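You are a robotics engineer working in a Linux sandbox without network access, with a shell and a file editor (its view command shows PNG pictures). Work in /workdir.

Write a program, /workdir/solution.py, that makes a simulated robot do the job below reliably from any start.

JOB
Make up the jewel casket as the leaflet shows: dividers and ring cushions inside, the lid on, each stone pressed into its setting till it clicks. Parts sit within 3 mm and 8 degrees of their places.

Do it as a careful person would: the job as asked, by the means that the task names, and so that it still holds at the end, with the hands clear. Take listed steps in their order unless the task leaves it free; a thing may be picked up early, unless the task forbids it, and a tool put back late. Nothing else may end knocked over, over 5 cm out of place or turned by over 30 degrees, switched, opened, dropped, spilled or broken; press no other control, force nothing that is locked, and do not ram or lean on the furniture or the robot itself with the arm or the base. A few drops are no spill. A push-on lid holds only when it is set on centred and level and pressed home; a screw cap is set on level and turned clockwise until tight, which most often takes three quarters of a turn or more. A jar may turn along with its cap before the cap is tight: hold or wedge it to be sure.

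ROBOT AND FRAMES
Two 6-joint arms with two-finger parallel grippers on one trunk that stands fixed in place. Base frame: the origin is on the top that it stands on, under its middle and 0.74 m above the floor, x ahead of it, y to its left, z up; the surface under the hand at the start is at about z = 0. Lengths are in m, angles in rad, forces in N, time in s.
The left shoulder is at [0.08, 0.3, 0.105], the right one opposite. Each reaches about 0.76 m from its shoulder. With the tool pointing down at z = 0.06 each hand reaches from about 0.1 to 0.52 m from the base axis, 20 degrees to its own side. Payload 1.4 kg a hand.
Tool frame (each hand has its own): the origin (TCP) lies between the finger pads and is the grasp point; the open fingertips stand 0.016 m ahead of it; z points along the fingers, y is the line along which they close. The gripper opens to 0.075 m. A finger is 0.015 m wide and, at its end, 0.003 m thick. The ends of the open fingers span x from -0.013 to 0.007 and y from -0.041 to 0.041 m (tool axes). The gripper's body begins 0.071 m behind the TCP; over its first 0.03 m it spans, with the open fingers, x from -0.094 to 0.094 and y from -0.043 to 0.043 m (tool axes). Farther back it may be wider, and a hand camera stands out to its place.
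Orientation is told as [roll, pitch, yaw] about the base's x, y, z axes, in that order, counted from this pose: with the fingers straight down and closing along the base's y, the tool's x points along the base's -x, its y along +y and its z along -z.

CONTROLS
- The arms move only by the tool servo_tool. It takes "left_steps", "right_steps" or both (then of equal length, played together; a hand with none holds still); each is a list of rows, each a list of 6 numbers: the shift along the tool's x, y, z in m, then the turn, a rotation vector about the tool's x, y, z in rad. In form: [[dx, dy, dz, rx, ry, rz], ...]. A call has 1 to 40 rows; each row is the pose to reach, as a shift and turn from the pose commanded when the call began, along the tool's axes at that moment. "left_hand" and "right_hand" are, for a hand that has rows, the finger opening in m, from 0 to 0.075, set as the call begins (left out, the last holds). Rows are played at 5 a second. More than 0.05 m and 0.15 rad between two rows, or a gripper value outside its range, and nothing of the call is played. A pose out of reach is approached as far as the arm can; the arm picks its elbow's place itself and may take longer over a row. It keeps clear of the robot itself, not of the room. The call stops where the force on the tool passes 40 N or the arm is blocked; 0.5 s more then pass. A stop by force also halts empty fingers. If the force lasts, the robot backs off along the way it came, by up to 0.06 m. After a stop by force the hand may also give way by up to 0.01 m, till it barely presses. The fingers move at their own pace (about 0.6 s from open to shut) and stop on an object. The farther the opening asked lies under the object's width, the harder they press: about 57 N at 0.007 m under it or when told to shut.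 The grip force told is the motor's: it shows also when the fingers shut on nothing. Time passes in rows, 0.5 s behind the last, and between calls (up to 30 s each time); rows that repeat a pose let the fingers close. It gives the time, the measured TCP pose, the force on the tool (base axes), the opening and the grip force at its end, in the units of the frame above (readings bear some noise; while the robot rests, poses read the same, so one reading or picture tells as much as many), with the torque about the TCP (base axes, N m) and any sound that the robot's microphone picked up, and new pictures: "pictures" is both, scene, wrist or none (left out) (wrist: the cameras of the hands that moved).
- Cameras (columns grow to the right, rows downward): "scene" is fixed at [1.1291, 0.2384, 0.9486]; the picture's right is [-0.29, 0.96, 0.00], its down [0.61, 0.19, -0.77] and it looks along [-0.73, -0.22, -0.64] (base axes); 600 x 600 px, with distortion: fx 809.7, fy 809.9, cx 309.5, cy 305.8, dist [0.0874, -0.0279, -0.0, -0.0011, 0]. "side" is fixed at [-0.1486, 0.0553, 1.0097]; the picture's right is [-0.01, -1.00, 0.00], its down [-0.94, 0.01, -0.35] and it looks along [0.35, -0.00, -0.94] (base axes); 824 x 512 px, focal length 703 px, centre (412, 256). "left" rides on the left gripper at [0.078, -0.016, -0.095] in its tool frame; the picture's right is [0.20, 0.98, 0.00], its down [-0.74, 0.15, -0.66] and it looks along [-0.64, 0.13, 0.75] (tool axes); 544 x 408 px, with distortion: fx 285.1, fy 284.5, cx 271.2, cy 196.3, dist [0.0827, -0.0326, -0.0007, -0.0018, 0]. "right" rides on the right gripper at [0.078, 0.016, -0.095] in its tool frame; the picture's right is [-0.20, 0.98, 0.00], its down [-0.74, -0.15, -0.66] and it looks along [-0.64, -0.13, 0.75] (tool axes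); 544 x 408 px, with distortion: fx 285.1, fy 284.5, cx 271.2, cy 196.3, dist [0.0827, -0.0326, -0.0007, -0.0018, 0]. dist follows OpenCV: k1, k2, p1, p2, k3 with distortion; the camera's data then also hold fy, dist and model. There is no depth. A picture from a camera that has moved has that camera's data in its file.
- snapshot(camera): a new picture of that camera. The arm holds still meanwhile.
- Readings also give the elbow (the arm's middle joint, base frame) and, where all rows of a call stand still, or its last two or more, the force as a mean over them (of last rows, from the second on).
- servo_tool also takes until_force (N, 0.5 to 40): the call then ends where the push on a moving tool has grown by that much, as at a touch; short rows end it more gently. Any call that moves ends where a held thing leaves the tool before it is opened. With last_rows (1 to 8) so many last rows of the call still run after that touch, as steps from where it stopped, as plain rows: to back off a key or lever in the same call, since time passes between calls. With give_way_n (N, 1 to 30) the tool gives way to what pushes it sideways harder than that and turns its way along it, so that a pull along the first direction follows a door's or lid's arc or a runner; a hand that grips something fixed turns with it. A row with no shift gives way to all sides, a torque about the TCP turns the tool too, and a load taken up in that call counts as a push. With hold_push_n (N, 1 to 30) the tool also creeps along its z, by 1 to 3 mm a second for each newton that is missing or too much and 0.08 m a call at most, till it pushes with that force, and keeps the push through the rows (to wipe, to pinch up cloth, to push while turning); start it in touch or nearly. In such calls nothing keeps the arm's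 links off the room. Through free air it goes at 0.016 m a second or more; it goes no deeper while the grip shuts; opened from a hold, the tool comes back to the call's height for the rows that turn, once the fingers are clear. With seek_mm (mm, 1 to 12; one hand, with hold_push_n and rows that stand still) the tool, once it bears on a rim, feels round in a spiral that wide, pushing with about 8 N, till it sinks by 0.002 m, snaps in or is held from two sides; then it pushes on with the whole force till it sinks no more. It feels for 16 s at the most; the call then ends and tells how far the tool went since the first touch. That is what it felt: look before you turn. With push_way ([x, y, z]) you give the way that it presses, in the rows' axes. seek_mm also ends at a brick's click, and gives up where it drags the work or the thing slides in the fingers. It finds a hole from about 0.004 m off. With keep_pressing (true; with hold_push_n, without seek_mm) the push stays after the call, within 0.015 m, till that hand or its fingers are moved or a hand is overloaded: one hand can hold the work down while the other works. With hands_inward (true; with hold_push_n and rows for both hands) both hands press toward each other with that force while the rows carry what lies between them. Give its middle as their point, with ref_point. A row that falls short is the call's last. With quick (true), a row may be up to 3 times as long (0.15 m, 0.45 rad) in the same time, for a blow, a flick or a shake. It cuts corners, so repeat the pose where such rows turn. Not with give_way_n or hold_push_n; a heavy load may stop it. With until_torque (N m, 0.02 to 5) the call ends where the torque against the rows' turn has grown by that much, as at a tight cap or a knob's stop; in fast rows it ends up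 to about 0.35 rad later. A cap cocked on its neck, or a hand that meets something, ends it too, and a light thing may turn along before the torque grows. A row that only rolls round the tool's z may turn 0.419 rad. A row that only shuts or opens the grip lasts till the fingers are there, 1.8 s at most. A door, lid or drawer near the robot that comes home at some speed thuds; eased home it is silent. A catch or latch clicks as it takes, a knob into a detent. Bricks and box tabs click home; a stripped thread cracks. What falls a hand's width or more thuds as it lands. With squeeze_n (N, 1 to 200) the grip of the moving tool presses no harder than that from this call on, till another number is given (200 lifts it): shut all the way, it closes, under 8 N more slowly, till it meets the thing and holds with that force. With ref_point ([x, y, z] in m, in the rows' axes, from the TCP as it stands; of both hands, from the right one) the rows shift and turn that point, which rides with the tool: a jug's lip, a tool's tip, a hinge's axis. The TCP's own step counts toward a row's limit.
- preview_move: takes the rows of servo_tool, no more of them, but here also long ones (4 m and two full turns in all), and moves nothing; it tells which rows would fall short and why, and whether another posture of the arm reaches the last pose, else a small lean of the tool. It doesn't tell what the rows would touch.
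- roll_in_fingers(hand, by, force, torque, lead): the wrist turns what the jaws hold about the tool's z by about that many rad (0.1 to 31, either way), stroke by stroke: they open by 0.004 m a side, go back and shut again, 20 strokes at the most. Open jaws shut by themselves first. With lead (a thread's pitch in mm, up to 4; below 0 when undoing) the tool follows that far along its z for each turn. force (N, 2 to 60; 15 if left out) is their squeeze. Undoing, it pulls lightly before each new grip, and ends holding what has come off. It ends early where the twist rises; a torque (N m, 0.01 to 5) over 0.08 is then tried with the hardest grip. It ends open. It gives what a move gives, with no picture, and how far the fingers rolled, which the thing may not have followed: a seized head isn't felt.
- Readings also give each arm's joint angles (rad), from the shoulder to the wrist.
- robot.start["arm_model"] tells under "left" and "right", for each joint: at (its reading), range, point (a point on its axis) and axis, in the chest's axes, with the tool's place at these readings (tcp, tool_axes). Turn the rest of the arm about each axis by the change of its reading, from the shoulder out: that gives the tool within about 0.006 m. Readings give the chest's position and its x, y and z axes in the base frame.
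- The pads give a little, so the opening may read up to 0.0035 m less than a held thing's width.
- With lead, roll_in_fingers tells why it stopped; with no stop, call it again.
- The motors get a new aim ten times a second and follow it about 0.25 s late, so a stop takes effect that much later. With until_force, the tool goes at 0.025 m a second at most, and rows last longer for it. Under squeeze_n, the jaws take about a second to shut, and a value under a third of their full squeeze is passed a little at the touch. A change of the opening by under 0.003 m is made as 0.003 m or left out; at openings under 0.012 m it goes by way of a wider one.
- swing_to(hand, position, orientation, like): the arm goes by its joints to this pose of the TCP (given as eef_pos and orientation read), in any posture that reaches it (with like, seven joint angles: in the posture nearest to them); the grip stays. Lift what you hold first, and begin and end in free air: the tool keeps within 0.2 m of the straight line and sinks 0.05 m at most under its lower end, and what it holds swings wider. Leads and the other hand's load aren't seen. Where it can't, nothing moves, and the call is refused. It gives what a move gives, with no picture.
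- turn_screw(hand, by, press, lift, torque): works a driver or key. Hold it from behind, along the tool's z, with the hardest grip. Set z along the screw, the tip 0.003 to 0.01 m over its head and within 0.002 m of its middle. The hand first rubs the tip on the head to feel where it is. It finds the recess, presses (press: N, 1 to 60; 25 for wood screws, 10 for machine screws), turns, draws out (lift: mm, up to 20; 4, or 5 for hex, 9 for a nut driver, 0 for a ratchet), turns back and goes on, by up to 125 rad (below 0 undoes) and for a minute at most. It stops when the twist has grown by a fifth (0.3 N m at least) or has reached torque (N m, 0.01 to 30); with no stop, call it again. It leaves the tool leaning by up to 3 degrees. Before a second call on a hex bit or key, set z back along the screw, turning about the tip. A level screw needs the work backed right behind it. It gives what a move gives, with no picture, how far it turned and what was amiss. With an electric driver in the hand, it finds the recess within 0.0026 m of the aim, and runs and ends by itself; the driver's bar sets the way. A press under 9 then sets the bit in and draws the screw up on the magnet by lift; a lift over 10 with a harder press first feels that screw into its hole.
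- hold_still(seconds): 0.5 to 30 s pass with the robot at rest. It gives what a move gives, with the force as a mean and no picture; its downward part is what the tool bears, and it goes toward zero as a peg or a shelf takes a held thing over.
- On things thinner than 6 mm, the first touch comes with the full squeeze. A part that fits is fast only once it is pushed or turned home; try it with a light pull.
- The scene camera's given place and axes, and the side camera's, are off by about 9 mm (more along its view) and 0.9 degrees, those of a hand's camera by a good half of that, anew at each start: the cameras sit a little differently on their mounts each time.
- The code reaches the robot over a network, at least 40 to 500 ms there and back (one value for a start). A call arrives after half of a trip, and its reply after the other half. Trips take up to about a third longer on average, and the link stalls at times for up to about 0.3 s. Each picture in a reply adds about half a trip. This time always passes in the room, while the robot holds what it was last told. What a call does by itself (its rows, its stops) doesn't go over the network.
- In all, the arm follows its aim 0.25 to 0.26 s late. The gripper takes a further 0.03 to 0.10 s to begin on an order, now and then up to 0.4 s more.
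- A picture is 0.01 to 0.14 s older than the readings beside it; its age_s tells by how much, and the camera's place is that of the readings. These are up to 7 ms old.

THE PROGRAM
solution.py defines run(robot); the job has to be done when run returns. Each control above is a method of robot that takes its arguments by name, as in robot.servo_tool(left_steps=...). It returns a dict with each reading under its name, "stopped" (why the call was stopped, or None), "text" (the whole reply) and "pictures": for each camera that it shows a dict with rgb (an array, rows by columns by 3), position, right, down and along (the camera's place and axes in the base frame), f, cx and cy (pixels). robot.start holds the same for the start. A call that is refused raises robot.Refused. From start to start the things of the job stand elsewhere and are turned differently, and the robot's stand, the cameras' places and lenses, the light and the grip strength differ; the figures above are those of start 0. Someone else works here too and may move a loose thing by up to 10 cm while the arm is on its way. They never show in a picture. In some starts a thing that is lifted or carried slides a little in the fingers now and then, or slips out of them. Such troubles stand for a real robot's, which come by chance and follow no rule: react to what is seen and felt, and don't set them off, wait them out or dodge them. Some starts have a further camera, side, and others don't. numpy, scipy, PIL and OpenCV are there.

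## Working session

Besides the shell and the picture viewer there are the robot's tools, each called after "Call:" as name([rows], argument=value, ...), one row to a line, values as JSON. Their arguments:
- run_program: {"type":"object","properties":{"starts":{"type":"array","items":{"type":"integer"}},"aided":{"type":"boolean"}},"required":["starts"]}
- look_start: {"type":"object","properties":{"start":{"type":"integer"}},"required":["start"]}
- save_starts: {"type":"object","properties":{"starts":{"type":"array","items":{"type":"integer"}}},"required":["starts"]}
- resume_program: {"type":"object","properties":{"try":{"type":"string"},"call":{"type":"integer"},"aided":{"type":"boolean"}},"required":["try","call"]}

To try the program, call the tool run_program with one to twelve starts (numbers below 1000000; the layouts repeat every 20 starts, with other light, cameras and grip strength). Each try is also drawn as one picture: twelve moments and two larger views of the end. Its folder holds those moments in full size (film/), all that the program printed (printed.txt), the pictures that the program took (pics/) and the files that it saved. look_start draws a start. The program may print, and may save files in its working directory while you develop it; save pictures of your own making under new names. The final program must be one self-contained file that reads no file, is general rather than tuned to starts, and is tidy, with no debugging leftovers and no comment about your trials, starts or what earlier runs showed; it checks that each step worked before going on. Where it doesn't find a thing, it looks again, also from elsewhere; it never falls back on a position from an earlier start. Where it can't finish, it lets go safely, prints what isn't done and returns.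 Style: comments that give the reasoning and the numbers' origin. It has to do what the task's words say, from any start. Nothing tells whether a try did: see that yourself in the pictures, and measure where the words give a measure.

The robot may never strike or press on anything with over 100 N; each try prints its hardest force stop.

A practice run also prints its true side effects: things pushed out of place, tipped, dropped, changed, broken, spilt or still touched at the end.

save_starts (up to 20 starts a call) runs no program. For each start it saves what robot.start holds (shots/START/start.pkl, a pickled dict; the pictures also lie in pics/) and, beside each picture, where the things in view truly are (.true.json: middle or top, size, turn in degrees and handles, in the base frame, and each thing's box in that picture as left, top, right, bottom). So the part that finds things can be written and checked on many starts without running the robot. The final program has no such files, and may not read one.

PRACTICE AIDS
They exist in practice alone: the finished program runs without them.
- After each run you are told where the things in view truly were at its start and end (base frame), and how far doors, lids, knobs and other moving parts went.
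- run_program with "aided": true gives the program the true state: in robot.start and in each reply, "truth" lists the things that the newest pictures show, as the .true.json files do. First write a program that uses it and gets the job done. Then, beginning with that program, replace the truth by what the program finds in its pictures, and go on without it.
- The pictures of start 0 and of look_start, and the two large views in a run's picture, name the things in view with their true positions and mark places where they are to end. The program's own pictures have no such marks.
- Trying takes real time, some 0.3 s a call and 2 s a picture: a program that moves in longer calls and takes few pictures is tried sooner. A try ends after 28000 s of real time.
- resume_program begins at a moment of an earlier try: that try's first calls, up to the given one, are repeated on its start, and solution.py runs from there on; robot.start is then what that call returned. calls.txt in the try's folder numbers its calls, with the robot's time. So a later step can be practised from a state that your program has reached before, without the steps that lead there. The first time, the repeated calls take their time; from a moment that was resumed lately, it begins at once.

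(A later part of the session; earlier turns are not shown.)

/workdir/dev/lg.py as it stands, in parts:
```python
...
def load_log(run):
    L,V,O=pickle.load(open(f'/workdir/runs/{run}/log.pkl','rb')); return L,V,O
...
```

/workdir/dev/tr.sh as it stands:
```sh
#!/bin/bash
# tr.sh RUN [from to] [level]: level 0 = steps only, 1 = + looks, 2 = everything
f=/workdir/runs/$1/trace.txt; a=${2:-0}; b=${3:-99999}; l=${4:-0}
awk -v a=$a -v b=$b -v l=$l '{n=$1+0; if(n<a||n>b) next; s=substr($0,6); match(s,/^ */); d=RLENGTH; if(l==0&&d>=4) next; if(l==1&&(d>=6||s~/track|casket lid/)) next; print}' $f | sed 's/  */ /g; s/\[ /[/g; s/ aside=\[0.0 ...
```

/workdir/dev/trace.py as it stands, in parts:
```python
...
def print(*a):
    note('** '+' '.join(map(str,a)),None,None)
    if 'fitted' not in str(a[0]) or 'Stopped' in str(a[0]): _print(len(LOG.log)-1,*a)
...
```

```bash
cd /workdir && dev/tr.sh 021_start12 500 1030 2 | grep -E "no click|touch|done|snap$|fitted" | grep -v '!!' | sed 's/ r\[[^]]*\]//; s/ at\[[^]]*\]//; s/ y-\?[0-9]* t[0-9]*//g' | cut -c1-100
```

```text
 504 no click l d[0.2 -0.0 0.3]
 510 done est[28.7 -49.9 56.1] true[29 -50 57] miss=1.4
 523 touch l d[-0.2 -0.2 -0.1] across=0.97 excess=-0.1
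 526 press l d[-1.3 0.2 -2.7] F[0.8 0.2 10.8] force=13 heard=snap
 530 done est[29.0 -50.1 55.6] true[29 -50 56] miss=0.2
 530 ** turquoise: fitted
 594 no click l d[-0.5 0.1 2.0]
 600 done est[-28.9 -50.1 56.2] true[-29 -50 57] miss=0.7
 615 touch l d[-0.2 -0.5 0.7] across=0.97 excess=0.7
 618 press l d[-1.3 0.3 -2.1] F[-2.7 1.9 12.4] force=13 heard=snap
 622 done est[-28.7 -50.2 56.0] true[-29 -50 56] miss=0.5
 622 ** turquoise: fitted
 664 press r d[-1.9 0.5 -4.4] F[-0.6 2.1 17.3] force=18 heard=snap
 670 done est[28.0 50.1 56.2] true[28 50 56] miss=0.4
 670 ** turquoise: fitted
 711 no click r d[0.1 -0.7 0.7]
 717 done est[-29.5 49.5 56.2] true[-29 49 57] miss=1.0
 727 touch r d[0.6 -0.7 1.0] across=0.7 excess=1.0
 730 press r d[0.2 -1.5 -1.4] F[0.4 0.9 14.9] force=13 heard=snap
 734 done est[-29.2 49.6 56.2] true[-29 49 56] miss=0.5
 734 ** turquoise: fitted
 777 no click r d[-0.0 0.7 1.0]
 783 done est[30.1 -0.9 56.0] true[31 0 57] miss=1.3
 796 touch r d[-0.1 0.1 0.6] across=0.26 excess=0.6
 800 press r d[-0.6 0.9 -2.7] F[0.8 2.3 18.7] force=18 heard=snap
 804 done est[30.1 -0.9 56.0] true[30 -1 56] miss=0.5
 804 ** carnelian: fitted
 846 press r d[-0.6 1.3 -2.3] F[1.6 2.5 13.6] force=13 heard=snap
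 852 done est[-29.7 -1.1 56.5] true[-30 -1 56] miss=0.7
 852 ** carnelian: fitted
 888 no click r d[-0.0 0.0 0.9]
 894 done est[0.7 -37.0 55.9] true[1 -37 57] miss=0.4
 906 touch r d[-0.4 0.0 1.3] across=0.0 excess=1.3
 909 press r d[-1.4 0.4 -0.9] F[-0.1 -0.3 14.5] force=13 heard=snap
 913 done est[0.7 -37.2 56.0] true[1 -37 56] miss=0.4
 913 ** lapis: fitted
 952 no click r d[-0.6 -0.3 -0.1]
 958 done est[-0.9 35.2 56.2] true[-1 35 57] miss=0.3
 974 touch r d[-0.6 -0.9 0.6] across=0.96 excess=0.6
 977 press r d[-0.1 -0.7 -1.6] F[0.6 0.4 13.1] force=13 heard=snap
 981 done est[-1.0 35.2 56.2] true[-1 35 56] miss=0.3
 981 ** lapis: fitted
1017 press r d[-2.6 0.3 -3.1] F[-0.5 1.3 19.1] force=18 heard=snap
1023 done est[-0.1 -0.6 74.3] true[0 -1 74] miss=0.2
1023 ** amethyst: fitted
```

```bash
cd /workdir && f(){ dev/tr.sh $1 $2 $3 2 | grep -E "press|lower|!!|click|done| in " | grep -v "in hand" | sed 's/ r\[[^]]*\]//; s/ at\[[^]]*\]//' | cut -c1-90 | tail -$4; echo; }; f 020_start7 593 640 12; f 020_start9 662 715 12; f 020_start11 862 905 12; python3 - <<'E'
import sys; sys.path.insert(0,'/workdir/dev')
from lg import *
L,V,O=load_log('020_start9')
print([ (i,L[i][0],L[i][2]['text'][-160:]) for i in (1049,)])
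print([t for t in L[max(V)][2]['truth'] if 'carn' in t['name']][:2])
E
```

```text
 625 lower r d[0.6 0.2 0.0] F[0.4 0.5 1.9] sunk=1.1
 626 press r d[-0.5 0.4 1.5] F[4.0 -0.4 6.8] force=3 heard=
 627 press r d[-0.4 0.0 1.3] F[0.5 0.4 14.0] force=8 heard=
 628 press r d[1.5 -0.7 -1.7] F[-0.3 -0.9 15.7] force=13 heard=
 629 press r d[1.7 -0.1 -1.9] F[-0.5 -1.1 18.3] force=18 heard=
 630 press r d[1.9 -0.2 -2.0] F[-1.5 -1.7 22.8] force=23 heard=
 630 no click r d[1.9 -0.2 -2.0]
 631 !! heard=snap
 633 !! heard=pop
 633 press r d[1.8 -0.3 -0.9] F[1.9 0.4 3.1] force=3 heard=snappop
 633 in r d[1.8 -0.3 -0.9]
 639 done est[-29.0 -50.4 56.2] y90 t0 true[-29 -50 57] y71 t0

 702 press r d[-0.7 2.7 -1.1] F[-0.9 -1.2 6.5] force=3 heard=
 703 press r d[-0.3 2.6 -1.5] F[1.3 1.0 11.4] force=8 heard=
 704 press r d[-0.5 2.4 -2.1] F[-1.2 0.1 17.0] force=13 heard=
 705 press r d[-0.8 2.5 -2.6] F[-0.3 -2.2 18.8] force=18 heard=
 706 press r d[-1.1 2.7 -2.8] F[0.1 -1.2 22.2] force=23 heard=
 706 no click r d[-1.1 2.7 -2.8]
 708 !! heard=snap
 709 !! heard=pop
 709 press r d[0.2 2.8 -1.4] F[1.6 1.6 6.5] force=3 heard=snappop
 709 in r d[0.2 2.8 -1.4]
 711 !! heard=snap
 715 done est[-31.0 0.4 56.6] y90 t0 true[-31 1 56] y88 t0

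 880 press r d[-0.8 1.0 -1.6] F[1.2 0.9 12.0] force=13 heard=
 881 press r d[-0.9 1.3 -2.8] F[1.5 2.0 16.4] force=18 heard=
 882 press r d[-1.0 1.2 -3.3] F[2.3 2.3 22.4] force=23 heard=
 882 no click r d[-1.0 1.2 -3.3]
 884 !! heard=snap
 885 !! heard=pop
 885 lower r d[0.1 0.2 -1.2] F[0.0 -0.8 -0.2] sunk=2.1
 886 press r d[0.1 1.4 -0.8] F[-0.9 0.1 3.9] force=3 heard=snappop
 886 in r d[0.1 1.4 -0.8]
 892 done est[-0.6 35.5 56.1] y90 t0 true[0 36 57] y-1 t0
 904 lower r d[0.1 -0.6 7.9] F[0.6 -0.7 0.0] sunk=1.8
 905 lower r d[-0.1 -0.2 7.8] F[0.6 -0.1 -0.6] sunk=0.1

[(1049, 'servo_tool', " a turn about the tool's z of: [1.571, -2.618]\nchest position: [0.0, 0.0001, 0.1051]\nchest axes: [[1.0, 0.0, 0.0], [0.0, 1.0, 0.0], [0.0, 0.0, 1.0]]\nheard: snap")]
[{'name': 'oval carnelian stone', 'centre': [0.235, -0.048, 0.056], 'size': [0.022, 0.014, 0.014], 'yaw': 87.0, 'tilt': 0, 'foot_top_z': [0.049, 0.063]}, {'name': 'oval carnelian stone', 'centre': [0.295, -0.048, 0.057], 'size': [0.022, 0.014, 0.014], 'yaw': 90.0, 'tilt': 0, 'foot_top_z': [0.05, 0.064]}]
```

```bash
cd /workdir && wc src/* && cat dev/build.sh
```

```text
   270   1630  11266 src/10_shapes.py
   297   1956  14895 src/20_vision.py
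   150   1041   7825 src/25_blobs.py
   186   1203   9779 src/30_model.py
   343   2084  17695 src/40_arm.py
   367   2818  20436 src/50_parts.py
   314   1838  15862 src/60_bench.py
   196   1516  11816 src/70_planner.py
   333   1887  16084 src/80_job.py
  2456  15973 125658 total
#!/bin/bash
# usage: build.sh [dev tail file]; none -> final
cd /workdir
if [ -z "$1" ]; then cat src/[0-9]*.py | grep -v '  #D$' > solution.py; else cat src/[0-9]*.py dev/trace.py dev/$1.py > solution.py; fi
python3 -m py_compile solution.py && wc -l solution.py
```

```bash
cd /workdir && cat src/80_job*
```

```text
# ---------------------------------------------------------------- the job

ATTEMPTS = 7  # for each part
ALL_ROUND = [np.r_[way, 0] for radius in (1.2, 2.5) for way in oval(radius, radius, 8)[[0, 4, 2, 6, 1, 5, 3, 7]] * MM]


class Job:
    """Fits the parts one by one. Each is taken, brought to its seat, put in and checked."""

    def __init__(self, robot):
        self.bench = Bench(robot)
        self.planner = Planner(self.bench)
        self.last = None  # the part that was last worked on
        self.source = None  # the tool's pose when it was taken
        self.shunned = []

    def make_up(self):
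        self.bench.survey()
        for kind in KIT:
            while self.bench.free_seats(kind):
                self._fit_one(kind)

    def _fit_one(self, kind):
        self.shunned, failures, stops = [], 0, 0
        while failures < ATTEMPTS and stops < ATTEMPTS:
            try:
                if failures:
                    self.free_hands()
                arm, part, direct = self._take(kind)
                if direct and self._bring_home(arm, part):
                    print(f'{kind.name}: fitted')
                    return
                stops += 1
                self._set_down(arm, part)
            except Trouble as trouble:
                print(f'{kind.name}: {trouble}')
                failures += 1
        raise Trouble(f'the {kind.name} could not be fitted')

    # ------------------------------------------------------------ taking a part

    def _next_part(self, kind):
        near = np.zeros(3) if self.last is None else self.last.middle
        if self.bench.missing(kind):
            self.bench.search(kind, near)
        return min(self.bench.loose(kind), key=lambda part: part.doubts + length(part.middle - near))

    def _take(self, kind):
        """Looks at a part from the side and then from over the grip, until the grip that is best
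        for what the views show is the one that the hand is over. Then takes it. If two views leave
        it unsure which way up the part lies, a third comes from yet another side."""
        bench, views = self.bench, []
        part = self.last = self._next_part(kind)
        note('take', None, None, kind=kind.name, at=part.middle * 1e3)  #D
        prospects = self.planner.prospects(part)
        arm = min(bench.arms, key=lambda arm: length(arm.foot - part.middle))
        for _ in range(9):
            pick = self.planner.pick(part, prospects, shunned=self.shunned)
            eyes = [view.eye for view in views]
            settled = len(views) > (1 if part.sure else 3)
            if pick:
                arm, over = pick.arm, raised(pick.tool, HOVER)
                note('  pick', arm, over, score=round(pick.score, 2), lean=round(pick.lean / DEG), gap=pick.gap * 1e3, part=part)  #D
                if settled and self._is_over(pick):
                    self.shunned.append(pick)
                    return arm, part, self._grasp(pick, part) and pick.direct
                eyes.append(apply(over, arm.mount[:3, 3]))
            if pick and (settled or len(views) % 2):
                self.shunned.append(pick)
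                bench.go(arm, over, gap=pick.gap)
                if self._is_over(pick):
                    self.shunned.pop()
            else:
                bench.go(arm, self.planner.side_view(arm, part, eyes), gap=WIDE_OPEN)
            views.append(bench.look(arm))
            if part not in bench.parts:
                raise Trouble('it is no longer where it was')
            if not bench.locate(part, views[-4:]):
                views = views[-1:] if bench.locate(part, views[-1:]) else []
        part.doubts += 1
        raise Trouble('no sure grip was found')

    @staticmethod
    def _is_over(pick):
        """Whether the hand is near enough for its calibration to hold all the way to the grip."""
        arm, over = pick.arm, raised(pick.tool, HOVER)
        return (length(over[:3, 3] - arm.tool[:3, 3]) < 12 * MM
                and angle_between(over, arm.tool) < 25 * DEG and abs(arm.gap - pick.gap) < 2.5 * MM)

    def _grasp(self, pick, part):
        """Closes the fingers on a part and lifts it. Gives whether it lies flat between them."""
        arm = pick.arm
        tolerance = np.array([1.5, 3, 1] if part.kind in STONES else [2.5, 4, 1.5]) * MM
        for height in (11, 7, 7, 7):  # the arm may overshoot, and can only go down exactly
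            arm.move(raised(pick.tool, height * MM), stride=0.01)
            if arm.lower(pick.tool) > 1.5 * MM:
                raise Trouble('the fingers came down on something')
            if (np.abs(apply(inverse(arm.tool), pick.tool[:3, 3])) < tolerance).all():
                break
        arm.set_gap(0, squeeze_n=part.kind.squeeze)
        note('  closed', arm, pick.tool, gap=round(arm.gap * 1e3, 1), width=pick.width * 1e3)  #D
        if not 0.4 * pick.width < arm.gap < pick.width + 3 * MM:
            found = 'something wider' if arm.gap > pick.width else 'nothing'
            arm.set_gap(pick.gap, squeeze_n=200)
            raise Trouble(f'the fingers closed on {found}')
        # Closing centres the part between the pads; along them, it stays where it lay.
        offset = to_twist(inverse(arm.tool) @ pick.tool) * (1, 0, 1, 0, 1, 0)
        arm.load, arm.load_gap = part, arm.gap
        part.hold = from_twist(offset) @ inverse(pick.tool) @ part.place
        self.source = arm.tool
        self._check_hold(arm, part)  #D
        arm.move(raised(arm.tool, 20 * MM), stride=0.006)
        return arm.gap < pick.width + 0.5 * MM

    def _check_hold(self, arm, part):
        """Looks, and compares the part in the fingers with how it was taken."""
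        view = self.bench.look(arm)
        seen = part.in_hand(self.bench.alone(part, view), arm.tool)
        note('  hold', None, None, part=part, slid=None if seen is None else np.r_[(apply(seen, part.kind.middle) - apply(part.hold, part.kind.middle)) * 1e3, to_twist(seen @ inverse(part.hold))[3:] / DEG], gap=round(arm.gap * 1e3, 1))  #D
        if seen is not None and part.kind is LID:
            part.hold = seen

    def _let_go(self, arm):
        """Opens the fingers a little, and rises."""
        arm.ease()
        part = arm.unload()
        arm.set_gap(max(arm.gap + RELEASE + 4 * MM * (part.kind is CUSHION), 0.013), squeeze_n=200)
        arm.move(raised(arm.tool, HOVER), stride=0.008)

    def _set_down(self, arm, part):
        """Sets a part on a free place of the mat, to be taken anew; failing that, where it was."""
        for _ in range(3):
            tool = self.planner.stop(arm, part)
            on_mat = tool is not None
            tool = tool if on_mat else self.source
            note('set down', arm, tool, tilt=round(tilt_of(tool @ part.hold) / DEG), on_mat=on_mat)  #D
            self.bench.go(arm, raised(tool, HOVER))
            self._check_hold(arm, part)
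            others = [thing for other in self.bench.parts if other is not part for thing in other.obstacles()]
            if clearance(tool @ part.hold, part.kind.corners, others) > 2 * MM:
                break
        if on_mat:
            tool = raised(tool, MAT_TOP - apply(tool @ part.hold, part.kind.corners)[:, 2].min())
        arm.move(raised(tool, 9 * MM), stride=0.01)
        arm.lower(raised(tool, -MM))
        self._let_go(arm)
        if on_mat and tilt_of(part.place) < 40 * DEG:
            part.place = level(part.place, MAT_TOP)
        self.shunned = []
        self.bench.look(arm)

    def free_hands(self):
        """After trouble: gets rid of what is held without dropping it, and rises."""
        for arm in sorted(self.bench.arms, key=lambda arm: arm.load is None):
            arm.ease()
            if arm.load is not None:
                arm.rise()
                self._set_down(arm, arm.load)
            if arm.gap < 0.013:
                arm.set_gap(0.013, squeeze_n=200)
            arm.rise()

    # ------------------------------------------------------------ putting a part in

    def _bring_home(self, arm, part):
        """Puts the held part into a seat, unless it needs another grip. Gives whether it did.
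        A divider is tried more often, since it stands poorly outside its clips."""
        for _ in range(5 if part.kind in DIVIDERS else 2):
            put = self.planner.put(arm, part)
            if put is None:
                break
            try:
                self._put_in(arm, part, put)
                return True
            except Trouble as trouble:
                if arm.load is None:
                    raise
                print(f'{part.kind.name}: {trouble}')
                arm.ease()
                arm.rise()
        return False

    def _put_in(self, arm, part, put):
        kind, bench = part.kind, self.bench

        def tool_at(height, along=0.0, pitch=0.0):
            """The tool's pose with the part this far from its seat, by the newest view."""
            return (bench.seat_pose(kind, put.seat) @ put.turn
                    @ pose((along, 0, height), (0, pitch, 0)) @ inverse(part.hold))

        note('put', arm, put.tool, seat=put.seat)  #D
        drop = release_height(kind, part.hold)
        start = kind.lead + drop
        bench.go(arm, tool_at(start + 0.025))
        self._check_hold(arm, part)
        arm.move(tool_at(start + 9 * MM), stride=0.008)
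        self._check_hold(arm, part)
        if kind in DIVIDERS:
            self._slot_divider(arm, part, tool_at)
        elif kind is CUSHION:
            if arm.lower(tool_at(drop), ALL_ROUND) > 3 * MM:
                raise Trouble('it does not go in between the dividers')
        elif kind is LID:
            if arm.lower(tool_at(0), ALL_ROUND) > 2 * MM:
                raise Trouble('it does not go into the rim')
            for force in (6, 12, 12, 6):
                arm.creep(tool_at(0), force)
        else:
            arm.heard = ''
            arm.lower(tool_at(1.5 * MM))  # the mouth of the setting holds it 1.8 mm over its seat
            self._press_till_click(arm, tool_at(0), 23)
        note('  in', arm, tool_at(0))  #D
        self._let_go(arm)
        self._confirm(arm, part, put)

    def _slot_divider(self, arm, part, tool_at):
        """The divider is only 1 mm shorter than the casket, and the rim has no chamfer. So one end
        dips in first and is pushed to its wall; then the other end is sure to clear the rim.
        Further down, the ends find their slots between the ribs, again one after the other.
        Heights are counted from the seat: the rim is 30 mm over it, and the ribs 21.7 mm."""
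        dip = 3.5 * MM / part.kind.size[0]
        end = max((1, -1), key=lambda end: arm.reach(tool_at(33 * MM, 0, end * dip)[None])[1][0])
        across = tool_at(0)[:3, 1]
        feel = [across * shift * MM for shift in (1.2, -1.2, 2.4, -2.4)]
        left = arm.lower(tool_at(29.5 * MM, -2.5 * MM * end, end * dip))
        if left > 1.5 * MM:
            raise Trouble('it does not clear the rim')
        for along, height in ((0, 29.5), (2, 29), (3.5, 28.7), (3.5, 28.4)):
            arm.creep(tool_at(height * MM + min(left, 0), along * MM * end, end * dip))
            note('      wall', arm, tool_at(29 * MM, 0, end * dip))  #D
        if arm.lower(tool_at(25.5 * MM, 2 * MM * end, end * dip / 4)) > 1.5 * MM:
            raise Trouble('it does not clear the rim')
        # With that end at its wall, the divider is half a millimetre off the middle.
        shift = (inverse(tool_at(0) @ part.hold) @ arm.tool @ part.hold)[0, 3] - 0.5 * MM * end
        part.hold = part.hold @ pose((-shift, 0, 0))
        arm.ease()
        self.bench.look(arm)
        for height, pitch, push in ((20.5, end * dip * 0.6, 1), (16, 0, 1), (0, 0, 3)):
            if arm.lower(tool_at(height * MM, 0, pitch), feel, push) > 2 * MM:
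                raise Trouble('it does not go into its slots')

    @staticmethod
    def _press_till_click(arm, goal, most):
        """Presses harder and harder, in steps of 5 N. The robot itself stops at 40 N."""
        for force in range(3, most + 1, 5):
            if 'snap' not in arm.heard:
                arm.creep(goal, force, RUBBING_LAG if force < 5 else MOST_LAG)
                note('      press', arm, goal, force=force, heard=arm.heard)  #D
        if 'snap' not in arm.heard: note('  no click', arm, goal)  #D

    # ------------------------------------------------------------ checking a part

    def _confirm(self, arm, part, put):
        """Counts a part as fitted once touch, sight or sound shows it in its seat."""
        seat = self.bench.seat_pose(part.kind, put.seat) @ put.turn
        if part.kind is LID:
            self._confirm_lid(arm, part, seat)
        elif part.kind in STONES:
            self._confirm_stone(arm, part, put.seat)
        else:
            part.place = seat
            excess = self._press_top(arm, part)
            if not -4 * MM < excess < 1.5 * MM:
                raise Trouble(f'its top is {excess / MM:.0f} mm off')
            part.place = seat
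        part.seat = put.seat

    def _confirm_lid(self, arm, part, seat):
        if not part.locate([self.bench.look(arm)], [box(seat, 1, 1, -1, 0)]):
            raise Trouble('it is not to be seen on the casket')
        note('  lid', None, None, off=to_twist(inverse(seat) @ part.place) * np.r_[[1e3] * 3, [1 / DEG] * 3])  #D
        if length(part.place[:3, 3] - seat[:3, 3]) > 2.5 * MM or angle_between(part.place, seat) > 2 * DEG:
            raise Trouble('it does not sit in the rim')
        self.bench.lid = part

    def _confirm_stone(self, arm, part, seat):
        """A stone that has not clicked yet, as when the fingertips met the bezel first, is pressed
        on its top. If it lies at its full depth and stays silent under the hardest push, pulling
        at it would only lift the lid."""
        bench = self.bench
        for pressed in (False, True):
            part.seat, part.place = seat, bench.seat_pose(part.kind, seat)
            blob = part.blob_in(bench.alone(part, bench.look(arm)))
            note('  done', None, None, part=part, miss=blob and round(blob.miss(part.middle) * 1e3, 1))  #D
            if blob and 'snap' in arm.heard:
                return
            if not blob or blob.miss(part.middle) > 3 * MM:
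                break
            if not pressed:
                part.seat = None
                excess = self._press_top(arm, part)
            elif excess < -0.5 * MM:
                print(f'{part.kind.name}: no click was heard, but it sits at its full depth')
                return
        part.seat = None
        raise Trouble('it has not clicked into its setting')

    def _press_top(self, arm, part):
        """Presses a part home with the fingertips. Gives how much higher than due its top was;
        the arm's flex makes that read 1 to 2 mm low."""
        gap = 0.016 if part.kind is CUSHION else 0.0
        tool = self.planner.touch(arm, part, gap)
        arm.move(raised(tool, HOVER), stride=0.01, gap=gap)
        self.bench.look(arm)
        arm.move(raised(tool, 9 * MM), stride=0.01)
        arm.lower(raised(tool, -5 * MM), push=3)
        excess = arm.tool[2, 3] - tool[2, 3]
        note('  touch', arm, tool, across=round(abs(tool[:3, 1] @ part.place[:3, 0]), 2), excess=round(excess * 1e3, 1))  #D
        if part.kind in STONES:
            self._press_till_click(arm, tool, 33)
        arm.ease()
        arm.move(raised(arm.tool, HOVER), stride=0.01)
        return excess

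    def undone(self):
        return [f'{len(self.bench.free_seats(kind))} x {kind.name}'
                for kind in KIT if self.bench.free_seats(kind)]


def run(robot):
    job = Job(robot)
    try:
        job.make_up()
    except (Trouble, robot.Refused) as trouble:
        print(f'Stopped, because {trouble}. Not fitted: {", ".join(job.undone())}.')
    try:
        job.free_hands()
        for arm in job.bench.arms:
            job.bench.park(arm)
    except (Trouble, robot.Refused) as trouble:
        print(f'The hands could not withdraw fully, because {trouble}.')
```

```bash
cd /workdir && cat src/40_arm*
```

```text
# ---------------------------------------------------------------- moving an arm

WIDE_OPEN = 0.075
TRAVEL_HEIGHT = 0.115  # the fingertips then pass 2 cm over a stone on the knob of the closed lid
FREE_RADIUS = 0.165  # from the arm's first axis; nearer, a rolling hand may meet the shoulder
LIMIT_MARGIN = 0.025  # rad kept from a joint's end, so that small corrections remain possible
STIFFNESS = np.array([80, 80, 80, 10, 10, 10.0])  # N m per rad, from each joint's give under load
STEP = 2.5 * MM  # a little more than the joints' friction swallows
MOST_LAG = np.r_[3 * MM, 3 * MM, 2.5 * MM, np.full(3, 1.2 * DEG)]  # about 1.5 N and 0.2 N m
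RUBBING_LAG = MOST_LAG * (3, 3, 1, 1, 1, 1)


class Trouble(Exception):
    """A step did not work out; the text says what was seen or felt."""


def between(start, end, share):
    """The pose at this share of the straight way from one pose to another."""
    return start @ from_twist(np.multiply.outer(share, to_twist(inverse(start) @ end)))


class Arm:
    """One arm with its hand and camera. Its poses are the true ones, in the bench frame."""

    def __init__(self, robot, side):
        self.robot, self.side = robot, side
        self.chain = Chain(robot.start['arm_model'][side], np.array(robot.start['chest position']))
        self.calibration = Calibration(self.chain)
        self.reply = robot.start
        self.angles = self._read_angles()
        self.aim = self.angles  # where the arm would be if nothing held it back
        self.thrust = np.zeros(6)  # the part of the aim that is meant as a push
        self.heard = ''
        self.fell_short = False
        self.load = None  # the part in the fingers
        self.load_gap = 0.0  # the opening at which they closed on it
        picture = robot.start['pictures'][side]
        axes = np.column_stack([picture[key] for key in ('right', 'down', 'along')])
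        camera = pose(picture['position'], Rotation.from_matrix(axes).as_rotvec())
        self.mount = inverse(self.chain.forward(self.angles)[0]) @ camera
        self.stated_lens = self.mount[:3, 3]
        self.mount_doubt = spread(np.array([6, 5, 9]) * MM, 0.35 * DEG)
        self.mount_views = []
        self.gain = np.ones(3)
        self.placed = False  # whether it knows where the bench is
        view = View(picture, self.gain)
        self._calibrate_mount(view)
        # The fingers serve as a grey card until the mat is found.
        view.camera = self.mount
        fingers = view.without([solid.corners for solid in finger_solids(self.gap)[:4]], 0).blocked
        self.gain = FINGER_COLOUR / np.median(view.rgb[cv2.erode(fingers, np.ones((5, 5))) > 0], axis=0)

    def _read_angles(self):
        """The joint angles behind the read pose, which has more digits than they have."""
        roll, pitch, yaw = self.reply[self.side + '_orientation']
        rough = np.array(self.reply[self.side + '_joint angles'])[JOINTS]
        read = tool_pose(self.reply[self.side + '_eef_pos'], yaw, pitch, roll)
        exact, found = self.chain.solve(read, rough)
        return exact if found else rough

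    @property
    def tool(self):
        return self.calibration.tool(self.angles)

    @property
    def gap(self):
        return self.reply[self.side + '_finger_gap']

    @property
    def foot(self):
        """Where the arm's first axis stands."""
        return apply(self.calibration.ends()[0], self.chain.points[0]) * (1, 1, 0)

    def hand(self, gap=WIDE_OPEN):
        return np.vstack([hand_points(gap), HAND_CAMERA + self.mount[:3, 3]])

    # ------------------------------------------------------------ postures

    def reach(self, tools, gap=WIDE_OPEN):
        """Readings for some poses, and the margin that the arm has left there: the least that a
        joint can still turn, or 4 mrad for each mm between the hand and either arm. That room is
        not known exactly, so a pose that seems to lack 3 mm of it is still worth a try."""
        angles, margins = self.calibration.angles_for(tools)
        margins = np.minimum(margins, LIMIT_MARGIN + 4 * self.chain.apart(angles))
        near = (margins > 0) & (length((tools[:, :3, 3] - self.foot)[:, :2]) < 0.24)
        room = self.chain.room(angles[near], hand_points(gap), self.stated_lens)
        margins[near] = np.minimum(margins[near], LIMIT_MARGIN + 4 * (room + 3 * MM))
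        return angles, margins

    def posture(self, target, margin=LIMIT_MARGIN):
        """Readings for a pose, or for the nearest with the same TCP. The wrist's pitch ends at
        88 degrees, so high or far away the fingers have to point outward."""
        axis = unit(np.cross(target[:3, 3] - self.foot, UP))
        leans = np.arange(0, 70, 2)[:, None] * DEG
        leaning = pose(target[:3, 3], axis * leans) @ pose(-target[:3, 3]) @ target
        angles, margins = self.calibration.angles_for(leaning)
        angles[:, 5] = np.clip(angles[:, 5], *(self.chain.limits[5] + (0.03, -0.03)))
        usable = (margins != -1) & (self.chain.margin(angles) > margin)
        if not usable.any():
            raise Trouble(f'the {self.side} arm cannot reach that far')
        return angles[usable.argmax()]

    def aim_at(self, point, distance, roll=0.0):
        """Readings that point the fingers at a point from this far, as upright as possible, or
        None. The camera's clearest view is of what lies that way."""
        outward = point - self.foot
        leans = np.arange(0, 55, 5)[:, None] * DEG
        tools = (pose(point, unit(np.cross(outward, UP)) * leans)
                 @ tool_pose(UP * distance, np.arctan2(outward[1], outward[0]) + roll))
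        angles, margins = self.reach(tools)
        usable = (margins > LIMIT_MARGIN) & (tools[:, 2, 3] > TRAVEL_HEIGHT - 5 * MM)
        return angles[usable.argmax()] if usable.any() else None

    def _joint_steps(self, start, end, stride):
        """Even steps between two postures, short enough for servo_tool's 0.05 m and 0.15 rad."""
        probes = self.chain.forward(np.linspace(start, end, 9))[0]
        moves = to_twist(inverse(probes[:-1]) @ probes[1:])
        count = 8 * max(length(moves[:, :3]).max() / stride, length(moves[:, 3:]).max() / 0.13)
        return list(np.linspace(start, end, int(count) + 2)[1:])

    def _route(self, stations):
        """Readings that lead by the joints through some postures without sagging on the way."""
        path = [self.angles]
        for station in stations:
            for step in self._joint_steps(path[-1], station, 0.1):
                place = self.calibration.tool(step)
                sagging = TRAVEL_HEIGHT - 5 * MM - place[2, 3]
                lifted = self.posture(raised(place, sagging)) if sagging > 0 else step
                path += self._joint_steps(path[-1], lifted, 0.035)
        return path[1:]

    # ------------------------------------------------------------ calls to the robot

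    def _take_in(self, reply):
        self.reply, before = reply, self.angles
        self.angles = self._read_angles()
        self.calibration.travel(self.angles - before)
        self.heard += str(reply.get('heard') or '')
        self.fell_short = any('out of reach' in key for key in reply)
        if reply['stopped'] or self.fell_short:  # the command then ends where the arm does
            self.aim, self.thrust = self.angles, np.zeros(6)
        if self.load is not None and (self.gap < self.load_gap / 2
                                      or 'left the tool' in str(reply['stopped'])):
            part = self.unload()
            part.place = level(part.place, MAT_TOP)  # the search for it begins straight below
            raise Trouble('it slipped out of the fingers')
        if reply['stopped']:
            raise Trouble(f'the {self.side} arm was {reply["stopped"]}')

    def unload(self):
        """Notes that the fingers no longer hold their part, and gives it."""
        part, self.load = self.load, None
        part.place, part.hold, part.seen_from = self.tool @ part.hold, None, np.inf
        return part

    def rest(self):
        self._take_in(self.robot.hold_still(seconds=0.5))

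    def send(self, rows, gap=None, **options):
        """One call of servo_tool."""
        options[self.side + '_steps'] = np.asarray(rows, float).tolist()
        if gap is not None:
            options[self.side + '_hand'] = float(np.clip(gap, 0, WIDE_OPEN))
        self._take_in(self.robot.servo_tool(**options))

    def set_gap(self, gap, **options):
        """Moves the fingers and waits for them at rest, since the arm trembles during rows."""
        self.send(np.zeros((1, 6)), gap, **options)
        for _ in range(5):
            before = self.gap
            self.rest()
            note('      gap', None, None, want=round(gap * 1e3, 1), before=round(before * 1e3, 1), now=round(self.gap * 1e3, 1))  #D
            if abs(self.gap - before) < 0.3 * MM:
                break

    def _follow(self, path, **options):
        """Plays a list of joint readings. Rows count from the last command."""
        for first in range(0, len(path), 20):
            steps = np.array(path[first:first + 20])
            origin = inverse(self.chain.forward(self.aim)[0])
            self.aim = steps[-1]
            self.send(to_twist(origin @ self.chain.forward(steps)[0]), **options)
            if self.fell_short:
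                note('  short', None, None, text=self.reply['text'].split('arm can: ')[-1][:130])  #D
                break

    def _fly(self, path, **options):
        """In free air the rows are counted from the read pose, which cancels the sag so far."""
        self.aim, self.thrust = self.angles + self.thrust, np.zeros(6)
        self._follow(path, **options)

    # ------------------------------------------------------------ through free air

    def move(self, target, stride=0.015, **options):
        """Goes straight to a pose, with the fingers leaning where the reach requires it."""
        start, path = self.tool, [self.angles]
        count = int(length(target[:3, 3] - start[:3, 3]) / stride) + 1
        for place in between(start, target, np.arange(1, count) / count):
            with contextlib.suppress(Trouble):  # the joints' own way bridges such a stretch
                path += self._joint_steps(path[-1], self.posture(place, 0.003), 1.3 * stride)
        path += self._joint_steps(path[-1], self.posture(target, 0.003), 1.3 * stride)
        self._fly(path[1:], **options)

    def _station(self, place):
        """The nearest pose at which the hand can swing and roll freely."""
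        outward = (place[:3, 3] - self.foot) * (1, 1, 0)
        return pose(unit(outward) * max(FREE_RADIUS - length(outward), 0)
                    + UP * max(TRAVEL_HEIGHT - place[2, 3], 0)) @ place

    def rise(self):
        station = self._station(self.tool)
        shift = station[:3, 3] - self.tool[:3, 3]
        if length(shift[:2]) > 4 * MM and self.tool[2, 3] < 0.045:  # still among the parts
            self.move(raised(self.tool, 20 * MM))
        if length(shift) > 4 * MM:
            self.move(station, stride=0.02)

    def swing(self, angles, obstacles, **options):
        """Goes to a posture above all that lies on the bench. The joints' own way is an arc; if
        that comes near something tall, the hand goes by a point nearer to the shoulder."""
        self.rise()
        hand = self.hand()
        halfway = self.calibration.tool((self.angles + angles) / 2)
        inward = unit((self.foot - halfway[:3, 3]) * (1, 1, 0))
        routes = []
        for detour in (0, 0.04, 0.08, -0.05):
            via = self._station(pose(inward * detour + UP * 0.02) @ halfway)
            with contextlib.suppress(Trouble):
                path = self._route([self.posture(via), angles] if detour else [angles])
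                room = clearance(self.calibration.tool(np.array(path)), hand, obstacles)
                routes.append((room.min(), path))
                if room.min() > min(0.015, room[0], room[-1]) - MM:
                    break
        if not routes:
            raise Trouble(f'the {self.side} arm finds no way there')
        self._fly(max(routes, key=lambda route: route[0])[1], **options)

    def travel(self, target, obstacles, **options):
        """Goes to a pose from above."""
        self.swing(self.posture(self._station(target)), obstacles, **options)
        self.move(target, stride=0.02)

    # ------------------------------------------------------------ in and near touch

    def creep(self, target, force=0.0, most_lag=MOST_LAG):
        """A small, exact move that is safe in touch, with a downward push in N.

        Friction leaves the arm short of its aim, so that lag is added to the next aim; but only
        up to a limit, lest the push on whatever blocks the way add up. The push itself comes
        from aiming each joint as far ahead as its stiffness needs for its share of the force.
        """
        slope = self.chain.jacobian(self.angles)[1]
        lag = np.clip(slope @ (self.aim - self.thrust - self.angles), -most_lag, most_lag)
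        angles, margin = self.calibration.angles_for(target, self.angles)
        if margin < -0.03:
            raise Trouble(f'the {self.side} arm cannot reach that far')
        self.thrust = -force * slope[2] / STIFFNESS
        aim = angles + np.linalg.solve(slope, lag) + self.thrust
        self._follow(self._joint_steps(self.aim, aim, 0.012))

    def ease(self):
        """Takes every push back; else the hand would spring as soon as the fingers open."""
        path = self._joint_steps(self.aim, self.angles, 0.012)
        self.thrust = np.zeros(6)
        self._follow(path)

    def lower(self, target, feel=(), push=1.0):
        """Goes down to a pose in small steps. As no joint reverses on the way, the tool keeps
        within 0.3 mm of the line. Where it comes to bear on something, it adds the push (N), and
        then rubs toward each shift in feel until it sinks again. Gives the height that is left."""
        shifts, aside, stalls = iter(feel), np.zeros(3), 0
        left = lowest = self.tool[2, 3] - target[2, 3]
        for _ in range(150):
            if left < 0.5 * MM or (stalls >= 2 and left < 1.2 * MM):
                break
            if stalls > 1 and stalls % 3 == 1:
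                aside = next(shifts, None)
                if aside is None:
                    break
            step = np.clip(0.6 * left, MM, STEP)  # a joint that sticks jumps by two steps later
            self.creep(pose(aside + UP * max(left - step, 0)) @ target, push * (stalls >= 2),
                       RUBBING_LAG if stalls >= 4 else MOST_LAG)
            left = self.tool[2, 3] - target[2, 3]
            note('      lower', self, target, sunk=round((lowest - left) * 1e3, 1), aside=aside * 1e3)  #D
            stalls = 0 if lowest - left > step / 4 else stalls + 1
            lowest = min(lowest, left)
            if stalls == 0 and aside.any():
                aside = (self.tool[:3, 3] - target[:3, 3]) * (1, 1, 0)
        return left

    # ------------------------------------------------------------ the camera

    def _view(self, picture, tool, gap):
        view = View(picture, self.gain)
        view.camera = tool @ self.mount
        hand = [solid.corners for solid in finger_solids(gap)] + [HAND_FACE]
        return view.without([apply(tool, corners) for corners in hand], 3)

    def picture(self):
        """A view from the hand's camera, posed as the calibration expects."""
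        self.rest()
        picture = self.robot.snapshot(camera=self.side)['pictures'][self.side]
        self._calibrate_mount(View(picture, self.gain))
        return self._view(picture, self.tool, self.gap)

    def blank_view(self):
        """The geometry of a view with open fingers, in the tool frame, for planning."""
        return self._view(self.robot.start['pictures'][self.side], np.eye(4), WIDE_OPEN)

    def _calibrate_mount(self, view):
        """The camera sits up to 2 cm off its stated place; the empty fingers show where. That is
        too far for one search, so the first fit starts from all round. A few more views, at
        other openings, then fix the place to about 0.1 mm."""
        opening = round(self.gap, 2)
        if self.load is not None or self.gap < 0.015 or self.mount_views.count(opening) >= 2:
            return
        view.camera = self.mount

        def fit_from(guess, reaches):
            return Fit([view], finger_solids(self.gap), guess, self.mount_doubt, reaches,
                       hidden_on_fingers)

        guess = np.eye(4)
        if not self.mount_views:
            shifts = np.array(list(itertools.product((-8, 0, 8), (-6, 0, 6), (-13, 0, 13)))) * MM
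            guess = max((fit_from(pose(shift), (20, 10, 4)) for shift in shifts),
                        key=lambda fit: fit.quality).place
        fit = fit_from(guess, (5, 3, 2, 2))
        note('    mount', None, None, side=self.side, share=round(fit.share, 2), at=(inverse(fit.place) @ self.mount)[:3, 3] * 1e3)  #D
        if fit.share > 0.65:
            self.mount, self.mount_doubt = inverse(fit.place) @ self.mount, fit.covariance
            self.mount_views.append(opening)

    def balance_colours(self, view):
        """Scales the colour channels so that the mat always looks the same, whatever the light."""
        colours, valid, points = view.plan(MAT_TOP, (0, 0), MAT_HALF - 0.01, 4 * MM)
        valid &= (np.abs(points[..., :2]) > (0.065, 0.09)).any(-1) & is_mat(colours)
        if valid.sum() > 100:
            change = MAT_COLOUR / np.median(colours[valid], axis=0)
            self.gain = self.gain * change
            view.rgb *= change.astype(np.float32)
```

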